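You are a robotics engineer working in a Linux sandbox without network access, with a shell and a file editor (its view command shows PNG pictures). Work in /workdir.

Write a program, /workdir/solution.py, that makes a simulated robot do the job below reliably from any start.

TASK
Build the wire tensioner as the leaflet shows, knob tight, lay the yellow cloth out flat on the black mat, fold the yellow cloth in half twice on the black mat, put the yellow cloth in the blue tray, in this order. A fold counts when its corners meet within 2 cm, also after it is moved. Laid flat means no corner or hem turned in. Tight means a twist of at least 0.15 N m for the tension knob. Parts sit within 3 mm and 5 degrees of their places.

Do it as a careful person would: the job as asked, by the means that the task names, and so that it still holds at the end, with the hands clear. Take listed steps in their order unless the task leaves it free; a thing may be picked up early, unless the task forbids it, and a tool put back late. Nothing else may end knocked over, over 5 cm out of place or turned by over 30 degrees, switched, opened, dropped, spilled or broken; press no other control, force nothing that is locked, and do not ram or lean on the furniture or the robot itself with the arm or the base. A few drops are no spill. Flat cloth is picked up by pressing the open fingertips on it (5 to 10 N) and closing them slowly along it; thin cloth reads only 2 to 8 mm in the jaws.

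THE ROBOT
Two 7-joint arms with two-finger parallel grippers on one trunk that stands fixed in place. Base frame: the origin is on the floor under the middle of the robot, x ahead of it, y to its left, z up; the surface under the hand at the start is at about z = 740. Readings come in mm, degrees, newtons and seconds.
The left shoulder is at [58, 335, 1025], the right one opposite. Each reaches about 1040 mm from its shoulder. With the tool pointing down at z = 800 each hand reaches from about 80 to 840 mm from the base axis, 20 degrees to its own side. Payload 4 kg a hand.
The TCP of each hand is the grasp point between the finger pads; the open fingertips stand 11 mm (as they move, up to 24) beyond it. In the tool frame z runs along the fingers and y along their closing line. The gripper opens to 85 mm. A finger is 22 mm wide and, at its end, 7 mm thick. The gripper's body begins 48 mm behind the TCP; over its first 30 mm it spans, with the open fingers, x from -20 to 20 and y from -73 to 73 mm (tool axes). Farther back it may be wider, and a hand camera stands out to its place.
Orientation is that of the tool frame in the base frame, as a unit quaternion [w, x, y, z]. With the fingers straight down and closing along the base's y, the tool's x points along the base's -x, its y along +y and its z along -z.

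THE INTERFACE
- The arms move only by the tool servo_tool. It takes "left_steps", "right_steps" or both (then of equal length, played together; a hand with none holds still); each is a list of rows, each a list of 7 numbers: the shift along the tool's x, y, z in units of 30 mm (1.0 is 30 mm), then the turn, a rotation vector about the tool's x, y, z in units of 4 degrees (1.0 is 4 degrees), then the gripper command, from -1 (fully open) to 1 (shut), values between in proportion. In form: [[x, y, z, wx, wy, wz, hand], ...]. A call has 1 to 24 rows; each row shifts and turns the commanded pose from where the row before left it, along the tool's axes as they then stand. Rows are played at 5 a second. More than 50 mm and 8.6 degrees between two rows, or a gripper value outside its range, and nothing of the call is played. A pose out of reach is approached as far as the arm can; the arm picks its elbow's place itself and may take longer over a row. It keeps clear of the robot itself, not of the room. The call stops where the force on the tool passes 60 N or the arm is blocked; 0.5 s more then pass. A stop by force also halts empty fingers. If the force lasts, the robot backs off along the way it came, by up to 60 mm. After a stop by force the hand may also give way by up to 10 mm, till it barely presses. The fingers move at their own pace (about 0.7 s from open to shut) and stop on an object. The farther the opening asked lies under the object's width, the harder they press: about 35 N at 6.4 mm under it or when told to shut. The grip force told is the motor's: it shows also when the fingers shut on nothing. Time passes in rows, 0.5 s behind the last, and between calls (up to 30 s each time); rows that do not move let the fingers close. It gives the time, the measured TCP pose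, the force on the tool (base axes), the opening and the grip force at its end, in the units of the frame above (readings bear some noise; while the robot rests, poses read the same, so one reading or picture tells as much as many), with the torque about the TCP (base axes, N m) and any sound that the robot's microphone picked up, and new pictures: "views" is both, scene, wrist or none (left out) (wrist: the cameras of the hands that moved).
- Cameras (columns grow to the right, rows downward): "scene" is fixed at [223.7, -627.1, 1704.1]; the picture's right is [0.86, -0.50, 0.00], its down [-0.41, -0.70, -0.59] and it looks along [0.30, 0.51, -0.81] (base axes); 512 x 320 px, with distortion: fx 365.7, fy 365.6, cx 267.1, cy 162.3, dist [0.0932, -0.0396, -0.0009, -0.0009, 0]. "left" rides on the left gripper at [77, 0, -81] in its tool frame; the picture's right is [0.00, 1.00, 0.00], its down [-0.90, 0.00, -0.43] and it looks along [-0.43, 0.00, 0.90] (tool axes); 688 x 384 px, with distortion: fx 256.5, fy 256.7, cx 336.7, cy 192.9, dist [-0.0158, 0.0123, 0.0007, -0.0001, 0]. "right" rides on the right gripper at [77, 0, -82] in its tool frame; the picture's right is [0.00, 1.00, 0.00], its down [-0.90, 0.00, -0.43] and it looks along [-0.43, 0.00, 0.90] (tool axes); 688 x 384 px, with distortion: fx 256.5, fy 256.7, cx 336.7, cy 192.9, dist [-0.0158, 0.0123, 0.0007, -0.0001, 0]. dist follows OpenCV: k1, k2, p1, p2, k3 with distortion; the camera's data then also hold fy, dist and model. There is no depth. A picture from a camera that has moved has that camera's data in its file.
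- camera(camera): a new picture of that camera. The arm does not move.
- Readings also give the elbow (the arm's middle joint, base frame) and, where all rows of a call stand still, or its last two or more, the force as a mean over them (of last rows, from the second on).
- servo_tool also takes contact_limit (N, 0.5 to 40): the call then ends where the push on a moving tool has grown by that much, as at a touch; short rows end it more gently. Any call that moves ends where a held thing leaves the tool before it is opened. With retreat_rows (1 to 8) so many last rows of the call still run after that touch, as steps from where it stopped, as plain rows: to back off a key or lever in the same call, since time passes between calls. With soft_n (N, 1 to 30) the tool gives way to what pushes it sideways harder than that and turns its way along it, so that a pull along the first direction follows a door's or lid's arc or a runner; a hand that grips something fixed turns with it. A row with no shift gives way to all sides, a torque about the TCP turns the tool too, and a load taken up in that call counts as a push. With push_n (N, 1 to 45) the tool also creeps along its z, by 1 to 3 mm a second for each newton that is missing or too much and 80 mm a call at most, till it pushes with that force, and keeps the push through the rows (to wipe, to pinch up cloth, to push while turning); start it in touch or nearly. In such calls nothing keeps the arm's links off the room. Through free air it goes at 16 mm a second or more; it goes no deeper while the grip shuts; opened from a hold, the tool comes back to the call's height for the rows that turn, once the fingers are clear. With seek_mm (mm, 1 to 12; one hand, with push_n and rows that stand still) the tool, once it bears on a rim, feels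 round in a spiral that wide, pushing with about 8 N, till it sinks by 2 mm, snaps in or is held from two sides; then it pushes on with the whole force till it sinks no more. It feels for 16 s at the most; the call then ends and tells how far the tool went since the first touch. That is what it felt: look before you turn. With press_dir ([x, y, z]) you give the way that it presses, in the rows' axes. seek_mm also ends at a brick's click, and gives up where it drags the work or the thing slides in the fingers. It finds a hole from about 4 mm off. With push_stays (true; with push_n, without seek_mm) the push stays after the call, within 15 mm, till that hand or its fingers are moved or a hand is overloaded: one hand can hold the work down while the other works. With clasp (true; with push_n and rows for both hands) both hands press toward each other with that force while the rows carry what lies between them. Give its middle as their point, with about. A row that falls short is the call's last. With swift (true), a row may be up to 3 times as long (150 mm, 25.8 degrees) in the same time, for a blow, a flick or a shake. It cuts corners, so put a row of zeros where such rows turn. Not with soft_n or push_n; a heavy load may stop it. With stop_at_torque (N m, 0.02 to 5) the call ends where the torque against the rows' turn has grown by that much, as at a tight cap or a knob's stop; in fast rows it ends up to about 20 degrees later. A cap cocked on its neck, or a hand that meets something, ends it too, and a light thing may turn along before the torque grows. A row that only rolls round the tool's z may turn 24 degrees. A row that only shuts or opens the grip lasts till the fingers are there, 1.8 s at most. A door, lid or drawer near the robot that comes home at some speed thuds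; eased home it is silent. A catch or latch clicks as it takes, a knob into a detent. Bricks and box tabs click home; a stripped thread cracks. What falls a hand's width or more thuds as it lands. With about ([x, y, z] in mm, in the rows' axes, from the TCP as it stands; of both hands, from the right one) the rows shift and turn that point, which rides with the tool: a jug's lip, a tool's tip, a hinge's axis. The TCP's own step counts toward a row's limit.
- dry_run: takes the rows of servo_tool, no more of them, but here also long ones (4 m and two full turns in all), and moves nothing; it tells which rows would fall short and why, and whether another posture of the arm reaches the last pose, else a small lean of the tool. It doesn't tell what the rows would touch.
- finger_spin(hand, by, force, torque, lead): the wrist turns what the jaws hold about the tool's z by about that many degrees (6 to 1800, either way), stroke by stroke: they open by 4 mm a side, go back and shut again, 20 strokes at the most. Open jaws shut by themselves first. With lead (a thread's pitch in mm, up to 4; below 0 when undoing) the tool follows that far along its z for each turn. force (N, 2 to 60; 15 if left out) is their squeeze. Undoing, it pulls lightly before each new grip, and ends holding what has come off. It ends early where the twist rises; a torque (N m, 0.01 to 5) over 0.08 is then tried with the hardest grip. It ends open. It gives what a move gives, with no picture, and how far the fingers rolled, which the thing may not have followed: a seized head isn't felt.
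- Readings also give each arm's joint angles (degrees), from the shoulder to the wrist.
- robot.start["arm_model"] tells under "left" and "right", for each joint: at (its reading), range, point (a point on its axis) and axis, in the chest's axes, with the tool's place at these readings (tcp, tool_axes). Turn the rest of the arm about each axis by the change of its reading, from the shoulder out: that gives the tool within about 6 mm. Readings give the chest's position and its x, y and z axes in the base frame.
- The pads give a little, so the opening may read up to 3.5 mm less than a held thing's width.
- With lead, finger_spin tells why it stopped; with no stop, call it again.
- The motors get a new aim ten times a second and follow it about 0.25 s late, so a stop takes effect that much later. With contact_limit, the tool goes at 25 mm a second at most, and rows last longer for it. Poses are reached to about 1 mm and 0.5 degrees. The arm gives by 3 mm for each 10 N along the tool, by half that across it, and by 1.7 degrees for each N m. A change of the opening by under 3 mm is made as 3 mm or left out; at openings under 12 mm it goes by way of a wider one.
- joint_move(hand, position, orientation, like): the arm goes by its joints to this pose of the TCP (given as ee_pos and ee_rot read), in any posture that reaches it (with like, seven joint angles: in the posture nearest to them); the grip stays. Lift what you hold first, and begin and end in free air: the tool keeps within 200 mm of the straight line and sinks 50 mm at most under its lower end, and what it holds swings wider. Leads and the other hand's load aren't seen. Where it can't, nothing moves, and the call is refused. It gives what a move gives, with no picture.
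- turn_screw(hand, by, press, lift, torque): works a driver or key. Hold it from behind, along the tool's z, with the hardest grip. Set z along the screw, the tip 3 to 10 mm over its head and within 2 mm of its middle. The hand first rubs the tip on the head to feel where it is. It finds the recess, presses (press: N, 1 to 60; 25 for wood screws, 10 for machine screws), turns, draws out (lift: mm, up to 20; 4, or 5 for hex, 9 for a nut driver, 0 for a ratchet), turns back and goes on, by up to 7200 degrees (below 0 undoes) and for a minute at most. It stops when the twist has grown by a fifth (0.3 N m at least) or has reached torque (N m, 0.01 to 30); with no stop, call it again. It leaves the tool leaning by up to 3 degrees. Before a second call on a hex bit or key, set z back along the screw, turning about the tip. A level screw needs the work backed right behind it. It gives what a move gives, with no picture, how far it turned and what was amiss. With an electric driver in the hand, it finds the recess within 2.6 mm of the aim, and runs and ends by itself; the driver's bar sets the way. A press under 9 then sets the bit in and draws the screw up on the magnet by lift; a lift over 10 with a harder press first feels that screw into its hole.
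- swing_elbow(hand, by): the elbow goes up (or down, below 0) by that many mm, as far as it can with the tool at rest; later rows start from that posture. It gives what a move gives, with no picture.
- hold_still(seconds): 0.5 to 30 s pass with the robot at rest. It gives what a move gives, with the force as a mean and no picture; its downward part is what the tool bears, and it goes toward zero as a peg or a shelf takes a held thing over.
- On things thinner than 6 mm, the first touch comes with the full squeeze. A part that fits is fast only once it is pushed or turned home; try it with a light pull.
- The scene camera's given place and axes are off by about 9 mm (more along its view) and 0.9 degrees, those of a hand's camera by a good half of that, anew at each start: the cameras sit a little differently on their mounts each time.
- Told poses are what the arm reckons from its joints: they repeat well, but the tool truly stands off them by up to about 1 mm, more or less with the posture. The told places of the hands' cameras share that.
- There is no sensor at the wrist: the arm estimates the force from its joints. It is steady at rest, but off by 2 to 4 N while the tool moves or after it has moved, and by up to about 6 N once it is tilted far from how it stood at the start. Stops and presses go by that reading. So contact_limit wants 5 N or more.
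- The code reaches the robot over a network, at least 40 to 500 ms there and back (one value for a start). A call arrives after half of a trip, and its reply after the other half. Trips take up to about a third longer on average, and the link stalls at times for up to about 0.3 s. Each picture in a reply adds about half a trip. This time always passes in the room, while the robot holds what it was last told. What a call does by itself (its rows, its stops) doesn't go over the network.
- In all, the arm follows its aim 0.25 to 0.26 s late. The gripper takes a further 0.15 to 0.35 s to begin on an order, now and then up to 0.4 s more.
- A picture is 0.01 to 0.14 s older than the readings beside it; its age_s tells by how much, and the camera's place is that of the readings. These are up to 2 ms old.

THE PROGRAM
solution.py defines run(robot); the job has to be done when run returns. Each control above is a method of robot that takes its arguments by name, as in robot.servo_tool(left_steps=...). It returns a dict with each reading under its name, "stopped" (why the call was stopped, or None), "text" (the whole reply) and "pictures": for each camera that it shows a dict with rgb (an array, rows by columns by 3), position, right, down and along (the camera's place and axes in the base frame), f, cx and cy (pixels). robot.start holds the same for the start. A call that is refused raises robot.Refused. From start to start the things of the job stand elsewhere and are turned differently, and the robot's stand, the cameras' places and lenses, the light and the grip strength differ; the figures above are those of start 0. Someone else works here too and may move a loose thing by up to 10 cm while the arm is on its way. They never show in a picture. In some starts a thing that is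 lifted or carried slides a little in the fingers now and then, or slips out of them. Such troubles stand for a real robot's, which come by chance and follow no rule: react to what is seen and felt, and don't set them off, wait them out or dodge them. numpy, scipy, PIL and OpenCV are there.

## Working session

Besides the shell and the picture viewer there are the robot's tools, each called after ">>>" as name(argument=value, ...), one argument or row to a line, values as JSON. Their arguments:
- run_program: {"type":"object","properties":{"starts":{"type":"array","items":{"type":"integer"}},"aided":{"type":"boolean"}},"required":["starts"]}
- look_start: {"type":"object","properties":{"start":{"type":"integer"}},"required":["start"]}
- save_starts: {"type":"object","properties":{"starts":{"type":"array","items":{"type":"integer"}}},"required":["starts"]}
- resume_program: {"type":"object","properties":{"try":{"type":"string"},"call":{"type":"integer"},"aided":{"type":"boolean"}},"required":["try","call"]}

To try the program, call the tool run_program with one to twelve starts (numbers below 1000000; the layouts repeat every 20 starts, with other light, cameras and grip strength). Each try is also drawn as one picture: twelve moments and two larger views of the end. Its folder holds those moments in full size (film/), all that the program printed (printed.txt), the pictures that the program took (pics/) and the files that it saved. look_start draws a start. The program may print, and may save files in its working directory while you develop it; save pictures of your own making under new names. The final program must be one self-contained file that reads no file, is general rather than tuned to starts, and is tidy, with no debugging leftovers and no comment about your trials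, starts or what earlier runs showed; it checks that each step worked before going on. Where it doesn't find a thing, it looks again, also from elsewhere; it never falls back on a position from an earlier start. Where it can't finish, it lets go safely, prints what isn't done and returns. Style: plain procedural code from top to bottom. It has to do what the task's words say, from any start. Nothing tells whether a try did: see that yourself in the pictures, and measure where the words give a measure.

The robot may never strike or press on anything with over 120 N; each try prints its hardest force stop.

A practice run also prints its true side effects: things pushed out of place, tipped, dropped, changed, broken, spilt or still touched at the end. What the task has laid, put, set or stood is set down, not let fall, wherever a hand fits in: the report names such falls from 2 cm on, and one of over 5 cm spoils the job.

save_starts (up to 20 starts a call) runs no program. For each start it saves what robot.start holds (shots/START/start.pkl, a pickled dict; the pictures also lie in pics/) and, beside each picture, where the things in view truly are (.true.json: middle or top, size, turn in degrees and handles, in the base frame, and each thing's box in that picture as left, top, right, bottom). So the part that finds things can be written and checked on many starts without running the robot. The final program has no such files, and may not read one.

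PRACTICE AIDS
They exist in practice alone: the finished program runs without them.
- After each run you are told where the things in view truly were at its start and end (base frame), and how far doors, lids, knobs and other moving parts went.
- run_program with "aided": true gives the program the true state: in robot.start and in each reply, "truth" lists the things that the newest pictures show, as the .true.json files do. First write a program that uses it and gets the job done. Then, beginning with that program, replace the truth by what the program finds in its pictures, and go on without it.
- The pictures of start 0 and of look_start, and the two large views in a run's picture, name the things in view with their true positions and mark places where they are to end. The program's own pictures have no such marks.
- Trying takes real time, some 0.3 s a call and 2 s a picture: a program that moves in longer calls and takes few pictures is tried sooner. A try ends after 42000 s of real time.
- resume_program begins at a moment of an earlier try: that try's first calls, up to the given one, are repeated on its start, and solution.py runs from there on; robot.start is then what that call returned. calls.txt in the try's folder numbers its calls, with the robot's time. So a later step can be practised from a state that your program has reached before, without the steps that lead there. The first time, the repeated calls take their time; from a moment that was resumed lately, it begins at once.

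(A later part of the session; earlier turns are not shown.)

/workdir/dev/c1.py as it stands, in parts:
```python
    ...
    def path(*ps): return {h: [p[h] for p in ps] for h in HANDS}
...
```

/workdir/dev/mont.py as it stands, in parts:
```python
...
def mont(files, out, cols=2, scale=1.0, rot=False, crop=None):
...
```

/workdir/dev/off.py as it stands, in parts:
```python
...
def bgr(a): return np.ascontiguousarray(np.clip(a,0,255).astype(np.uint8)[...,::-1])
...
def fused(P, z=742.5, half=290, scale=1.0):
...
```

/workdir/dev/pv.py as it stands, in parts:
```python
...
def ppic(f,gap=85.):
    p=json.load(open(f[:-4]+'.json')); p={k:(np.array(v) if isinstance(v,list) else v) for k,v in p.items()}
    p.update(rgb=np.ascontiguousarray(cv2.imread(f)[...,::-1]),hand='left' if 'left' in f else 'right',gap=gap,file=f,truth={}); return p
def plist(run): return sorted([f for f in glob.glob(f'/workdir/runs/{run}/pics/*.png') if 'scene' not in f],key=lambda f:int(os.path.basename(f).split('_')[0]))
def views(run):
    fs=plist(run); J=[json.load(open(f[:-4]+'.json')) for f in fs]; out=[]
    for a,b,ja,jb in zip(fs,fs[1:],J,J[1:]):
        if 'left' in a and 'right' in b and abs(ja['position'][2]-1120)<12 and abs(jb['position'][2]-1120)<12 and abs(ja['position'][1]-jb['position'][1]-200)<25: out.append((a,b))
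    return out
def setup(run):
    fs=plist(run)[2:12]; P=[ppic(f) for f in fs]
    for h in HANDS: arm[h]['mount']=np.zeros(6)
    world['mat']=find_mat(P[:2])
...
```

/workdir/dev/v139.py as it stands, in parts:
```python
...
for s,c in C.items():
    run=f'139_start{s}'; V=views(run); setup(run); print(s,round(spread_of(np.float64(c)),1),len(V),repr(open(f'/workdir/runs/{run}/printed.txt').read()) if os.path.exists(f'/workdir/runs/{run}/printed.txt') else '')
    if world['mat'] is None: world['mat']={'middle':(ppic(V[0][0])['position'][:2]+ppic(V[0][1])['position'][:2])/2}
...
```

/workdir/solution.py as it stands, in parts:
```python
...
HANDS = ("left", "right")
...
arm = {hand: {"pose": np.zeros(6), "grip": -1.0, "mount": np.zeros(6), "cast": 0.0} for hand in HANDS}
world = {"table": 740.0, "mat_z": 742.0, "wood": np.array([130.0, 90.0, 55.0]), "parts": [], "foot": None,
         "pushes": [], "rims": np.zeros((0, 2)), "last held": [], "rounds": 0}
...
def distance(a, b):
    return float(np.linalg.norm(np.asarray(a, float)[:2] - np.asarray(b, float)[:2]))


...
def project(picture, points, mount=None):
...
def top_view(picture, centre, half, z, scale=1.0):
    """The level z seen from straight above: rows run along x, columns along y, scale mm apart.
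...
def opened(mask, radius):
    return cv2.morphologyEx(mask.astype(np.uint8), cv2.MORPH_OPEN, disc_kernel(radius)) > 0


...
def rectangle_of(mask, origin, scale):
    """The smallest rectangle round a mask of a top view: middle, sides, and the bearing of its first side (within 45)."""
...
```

View /workdir/tmp/m.png

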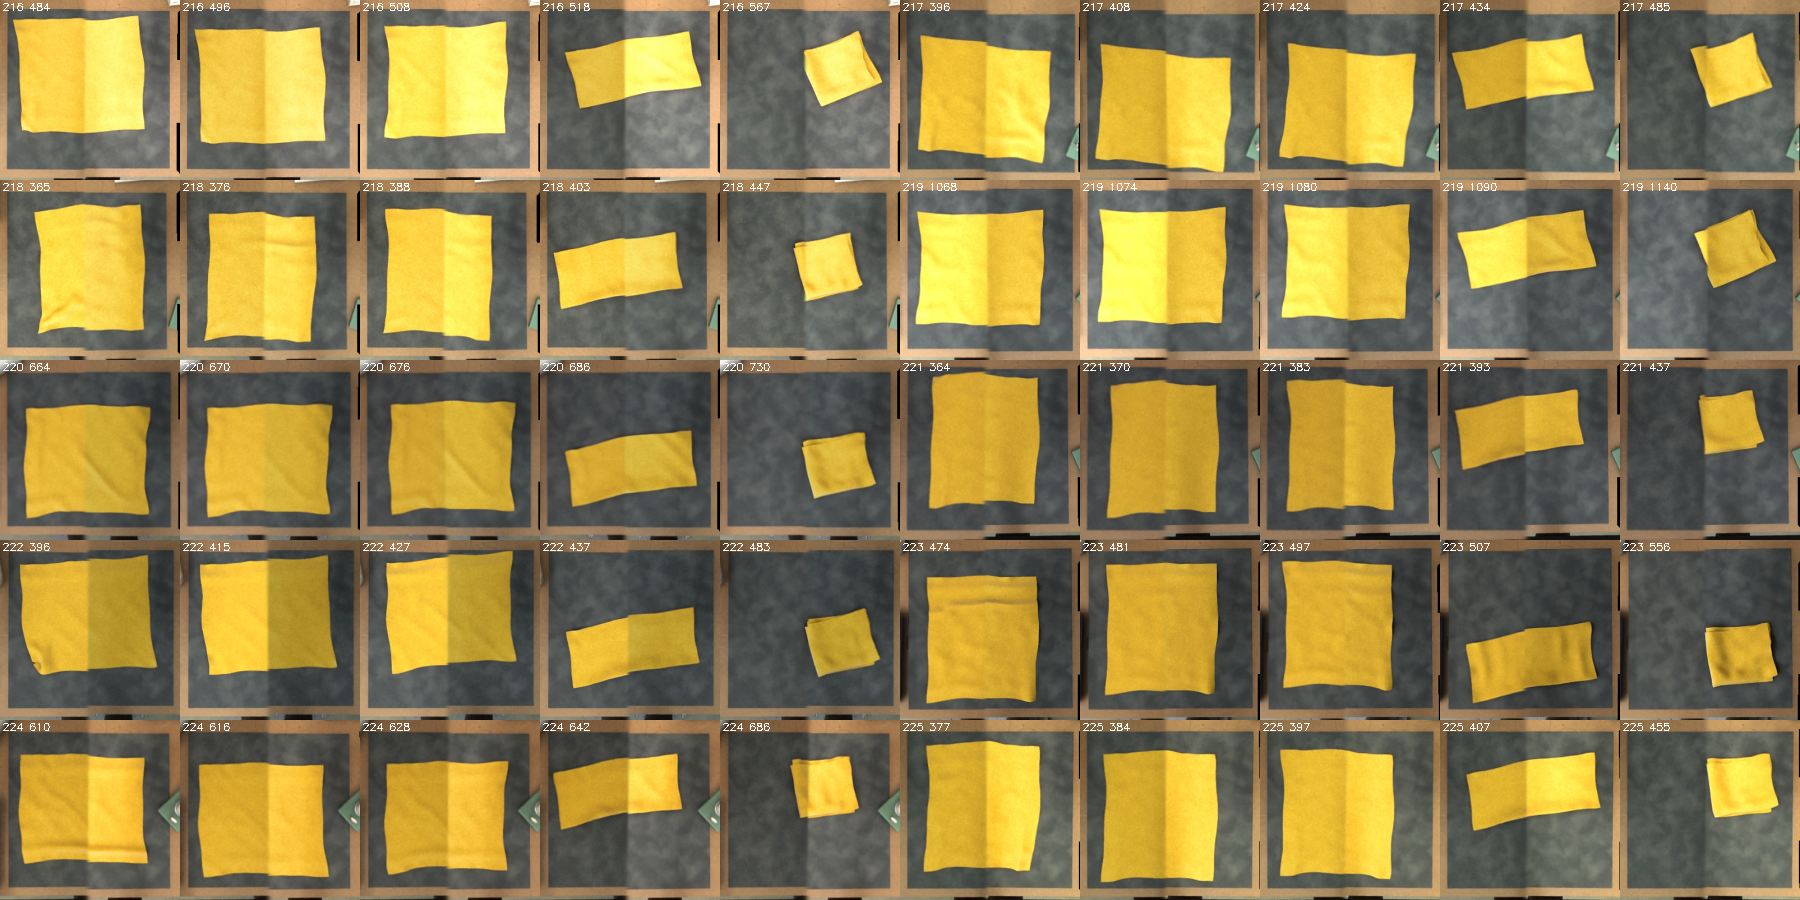

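View /workdir/runs/139_start220/film.png

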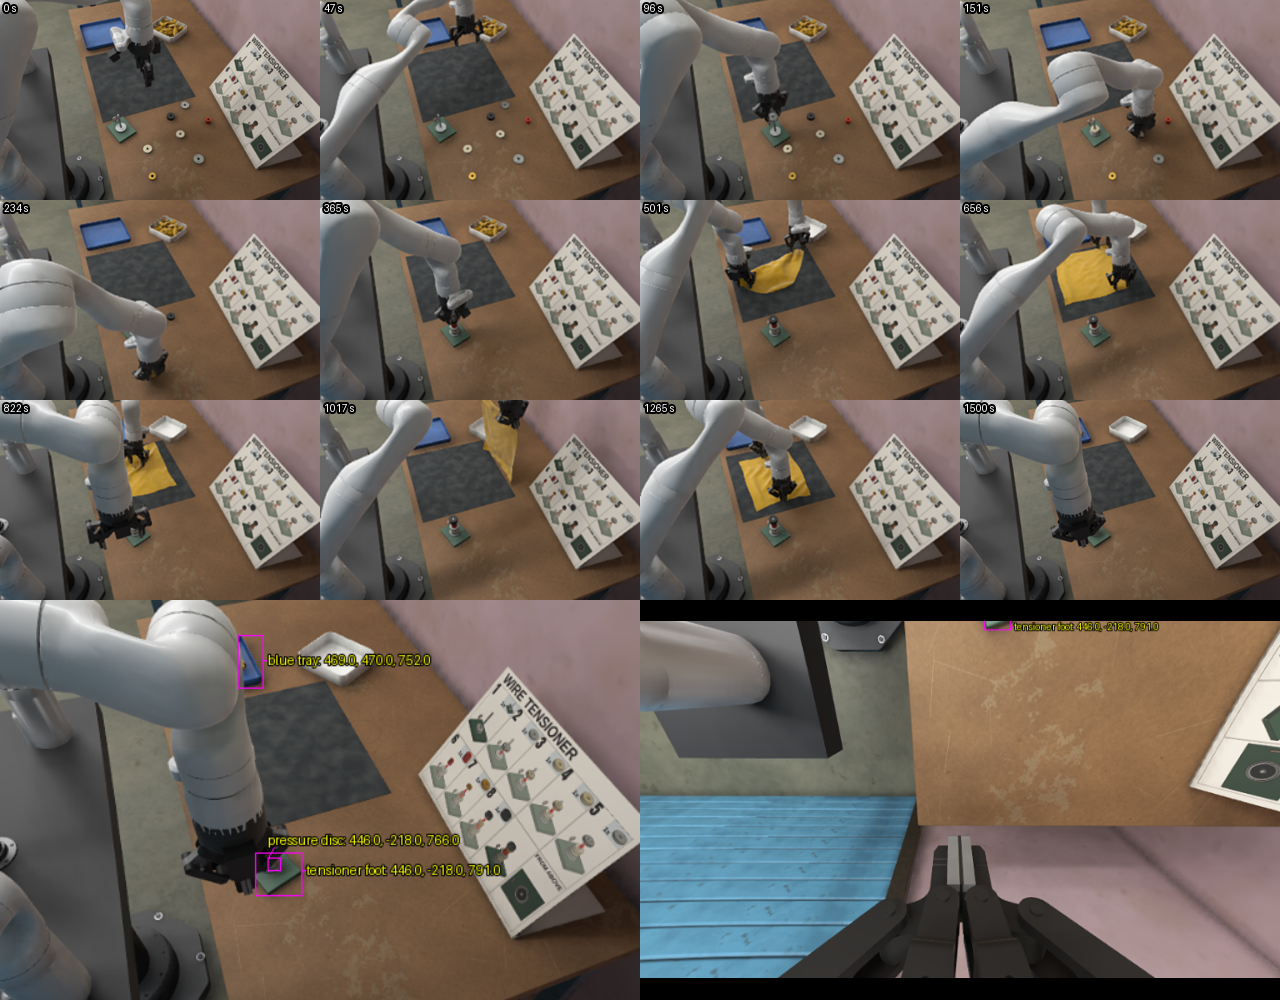

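```bash
cd /workdir/dev; cat > v139b.py <<'E'
from pv import *
n=lambda f:int(os.path.basename(f).split('_')[0])
F={216:(288,-313),217:(302,-255),218:(370,-182),219:(384,-288),220:(446,-218),221:(402,-232),222:(731,-352),223:(492,-412),224:(451,-149),225:(418,-388)}
for h in HANDS: arm[h]['mount']=np.zeros(6)
ims=[]
for s,xy in F.items():
    p=ppic(views(f'139_start{s}')[-1][1]); c=project(p,np.array([*xy,795.]))
    ims.append(cv2.putText(cv2.resize(cv2.getRectSubPix(bgr(p['rgb']),(150,150),tuple(map(float,c))),(300,300),interpolation=cv2.INTER_CUBIC),str(s),(4,16),0,.6,(255,255,255),1))
for s,old in ((216,(290,-242)),(220,(398,-181))):
    rows=[]
    for f in plist(f'139_start{s}')[:60]:
        p=ppic(f); mid=(np.array(old)+F[s])/2
        if p['hand']!='right': continue
        rgb,v,o=top_view(p,mid,110,750); g=opened(v&(rgb[...,1]>rgb[...,0]*1.2)&(rgb[...,1]>rgb[...,2]*1.08),2)
        if g.sum()>1500:
            r=rectangle_of(g,o,1.0); rows.append((n(f),distance(r['middle'],old)<distance(r['middle'],F[s]),p))
    k=next(i for i,r in enumerate(rows) if not r[1])
    for m,at_old,p in rows[max(k-3,0):max(k-3,0)+5]:
        print(s,m,'old' if at_old else 'new',p['position'].round())
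        ims.append(cv2.putText(cv2.resize(bgr(top_view(p,mid,110,750)[0])[::-1,::-1],(300,300)),f'{s} pic {m}',(4,16),0,.6,(255,255,255),1))
mont(ims,'/workdir/tmp/m.png',5)
E
python3 v139b.py; grep -n -i 'torque' /workdir/solution.py; grep -n -i 'truth\|open(\|pickle\|DBG\|trial\|start [0-9]' /workdir/solution.py; grep -n 'print(' /workdir/solution.py; sed -n 1,30p /workdir/solution.py
```

```text
216 29 old [360.  98. 987.]
216 39 old [465.  98. 986.]
216 41 old [520.   0. 951.]
216 54 new [ 305. -237.  966.]
216 56 new [ 303. -309.  966.]
220 51 old [ 635. -150. 1070.]
220 53 old [ 634. -330. 1072.]
220 56 old [ 456. -329. 1070.]
220 58 new [ 393. -166.  966.]
220 61 new [ 441. -203.  966.]
134:            state["torque"] = np.array(reply[hand + "_ft_torque"], float)
1215:            turn_knob(np.clip(stroke_left(), 24, 240), 12, stop_at_torque=0.45)
1255:            met, went = turn_knob(24, 3, stop_at_torque=0.3)
1258:            met = turn_knob(min(stroke_left() - 25, 72 if near_seat else 240), 12, stop_at_torque=0.3 if near_seat else 0.45)[0]
1264:            loaded = arm["right"]["torque"][2]
1266:            twist = loaded - arm["right"]["torque"][2]
2529:        print("Not done: %s (%s)." % (", ".join(left_to_do), reason))
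"""Build the wire tensioner, lay the cloth out flat, fold it twice and put it in the tray.

Lengths are in mm, angles in degrees and forces in newtons, all in the base frame.
A pose is [x, y, z, yaw, lean about x, lean about y]; all angles zero is fingers straight down.
"""
import time
from itertools import product

import cv2
import numpy as np
from scipy import ndimage
from scipy.optimize import least_squares
from scipy.spatial.transform import Rotation

HANDS = ("left", "right")
SIDE = {"left": 1, "right": -1}
DOWN = np.diag([-1.0, 1.0, -1.0])
CAMERA_OFFSET = 77.0
SHOULDER = {hand: np.array([58.0, 335.0 * SIDE[hand], 1025.0]) for hand in HANDS}
WRIST_BEHIND_TCP, WRIST_NEAREST, WRIST_REACH = 310.0, 268.0, 728.0

bot = None
arm = {hand: {"pose": np.zeros(6), "grip": -1.0, "mount": np.zeros(6), "cast": 0.0} for hand in HANDS}
world = {"table": 740.0, "mat_z": 742.0, "wood": np.array([130.0, 90.0, 55.0]), "parts": [], "foot": None,
         "pushes": [], "rims": np.zeros((0, 2)), "last held": [], "rounds": 0}


class Trouble(Exception):
    """A step that could not be done."""
```

View /workdir/tmp/m.png

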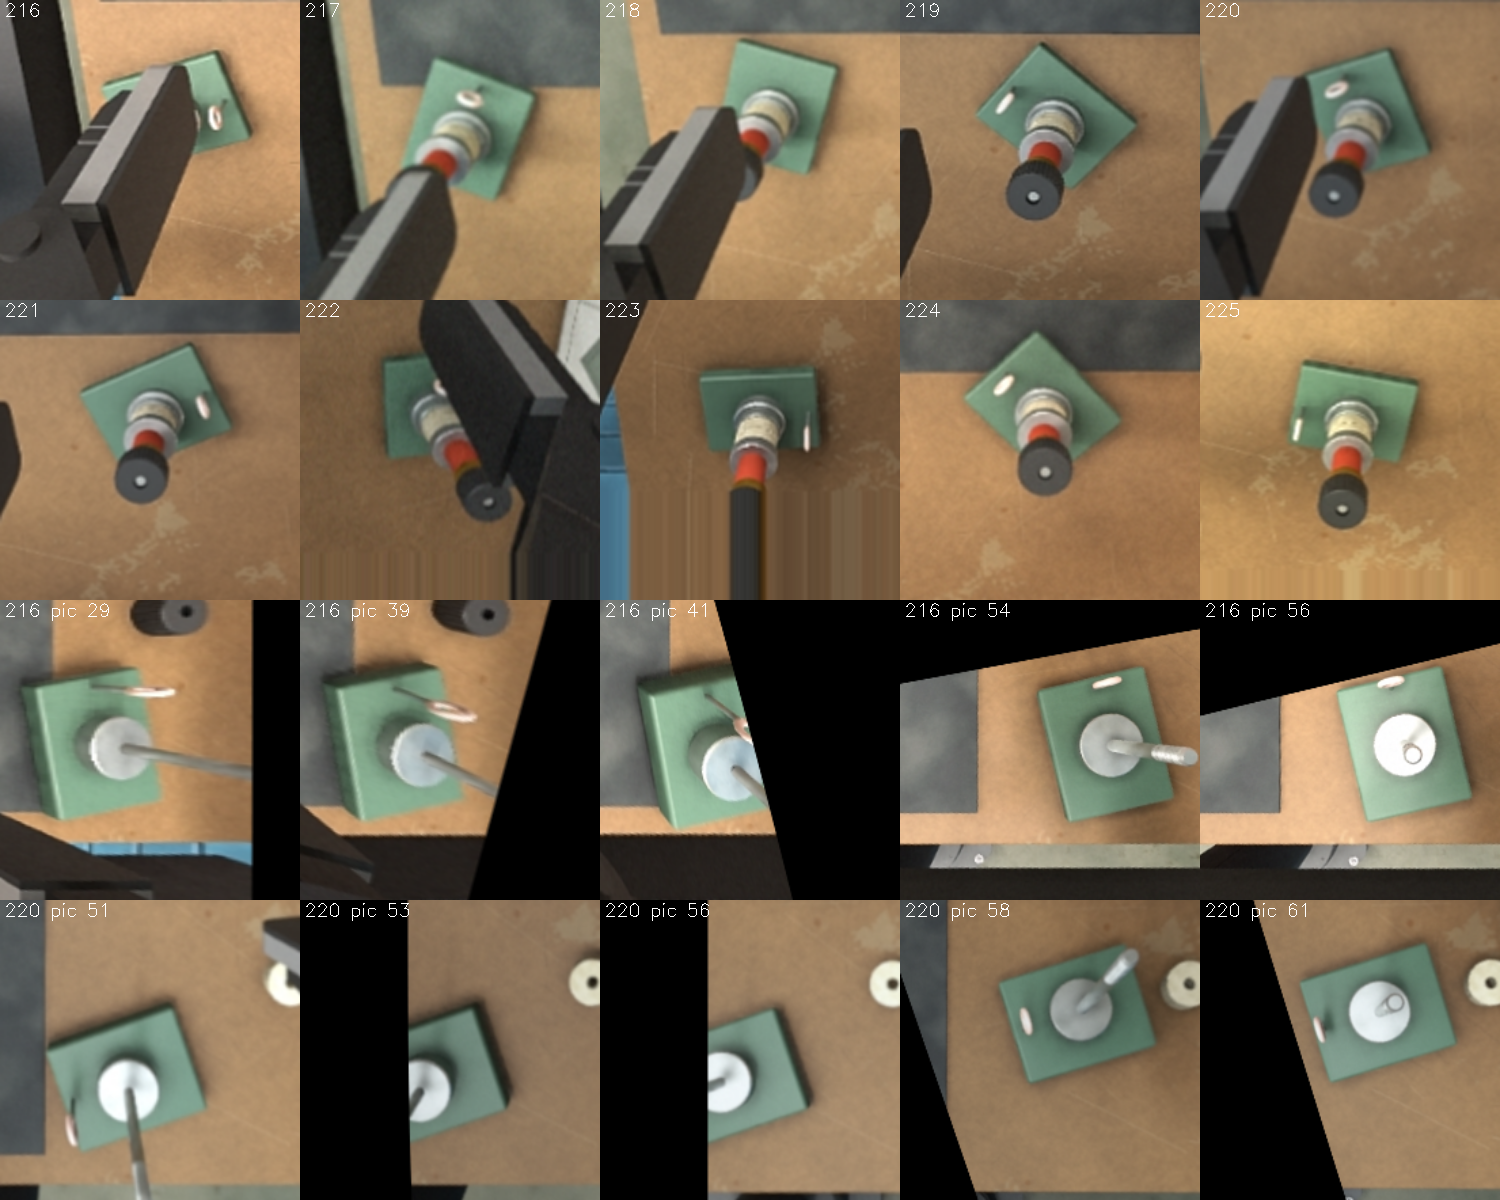

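```bash
cd /workdir/dev; cat > v139c.py <<'E'
from pv import *
ims=[]
for s in (219,220,224,216,223):
    run=f'139_start{s}'; V=views(run); setup(run)
    if world['mat'] is None: world['mat']={'middle':(ppic(V[0][0])['position'][:2]+ppic(V[0][1])['position'][:2])/2}
    for l,r in V:
        im=cv2.resize(fused([ppic(l),ppic(r)],half=240,scale=2)[0][::-1,::-1],(110,110),interpolation=cv2.INTER_AREA)
        ims.append(cv2.putText(im,f'{s} '+os.path.basename(l).split('_')[0],(2,10),0,0.35,(255,255,255),1))
mont(ims,'/workdir/tmp/m.png',16)
E
python3 v139c.py; cmp /workdir/solution.py old/ctx26/final_139.py && echo "solution.py is the file that ran in 139"
```

```text
solution.py is the file that ran in 139
```

View /workdir/tmp/m.png

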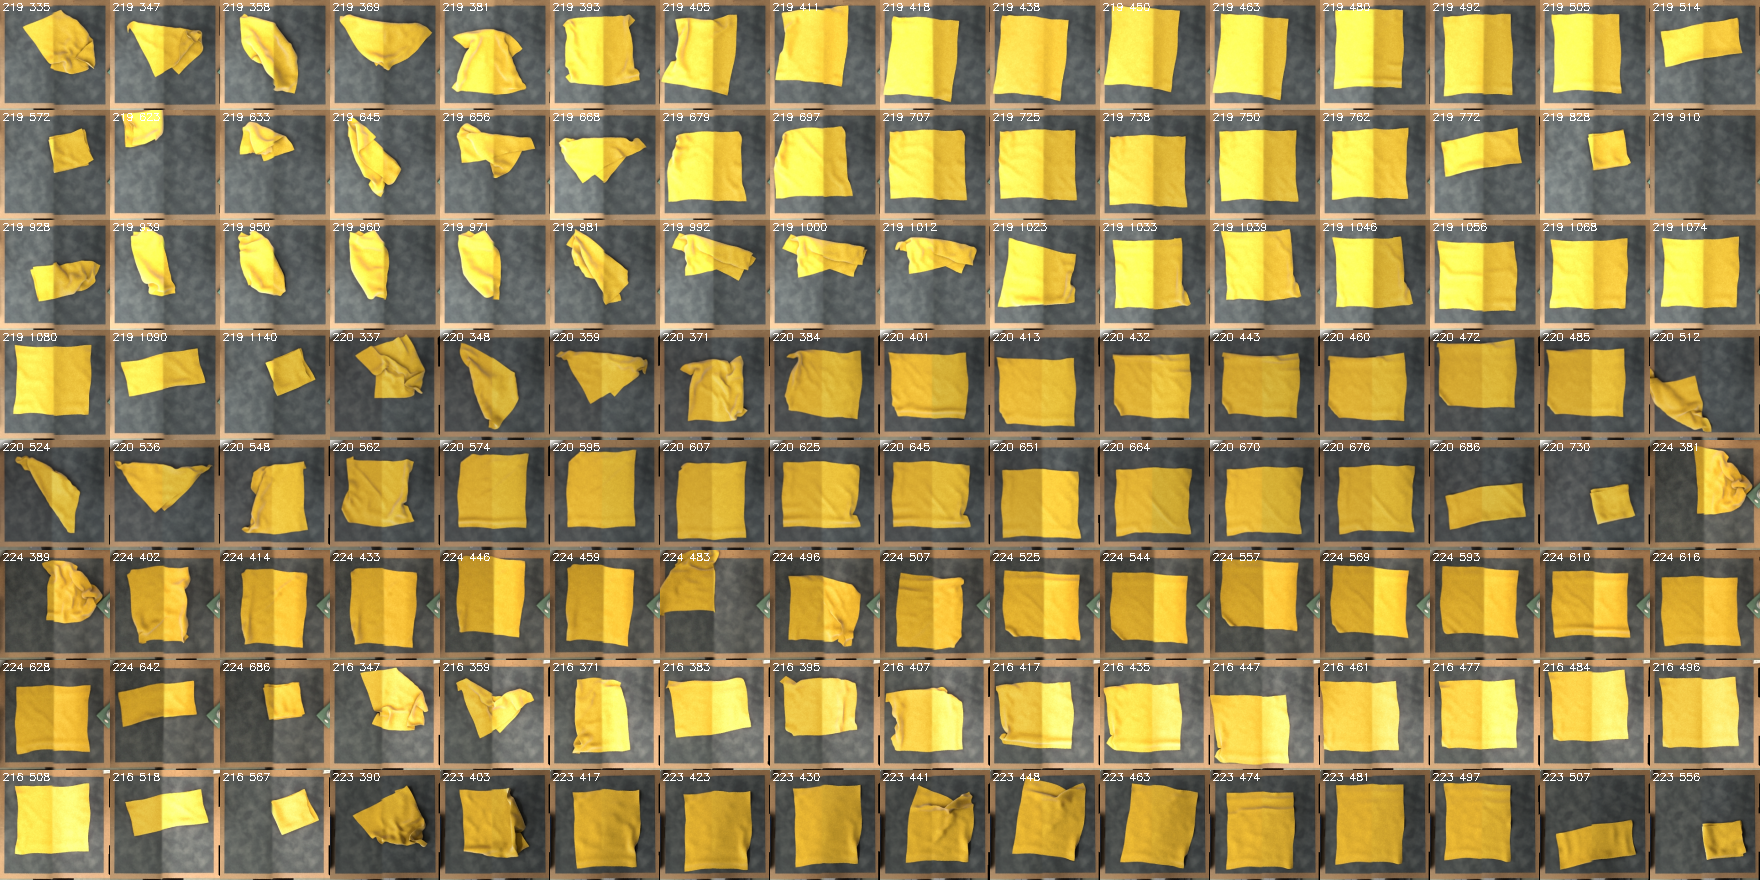

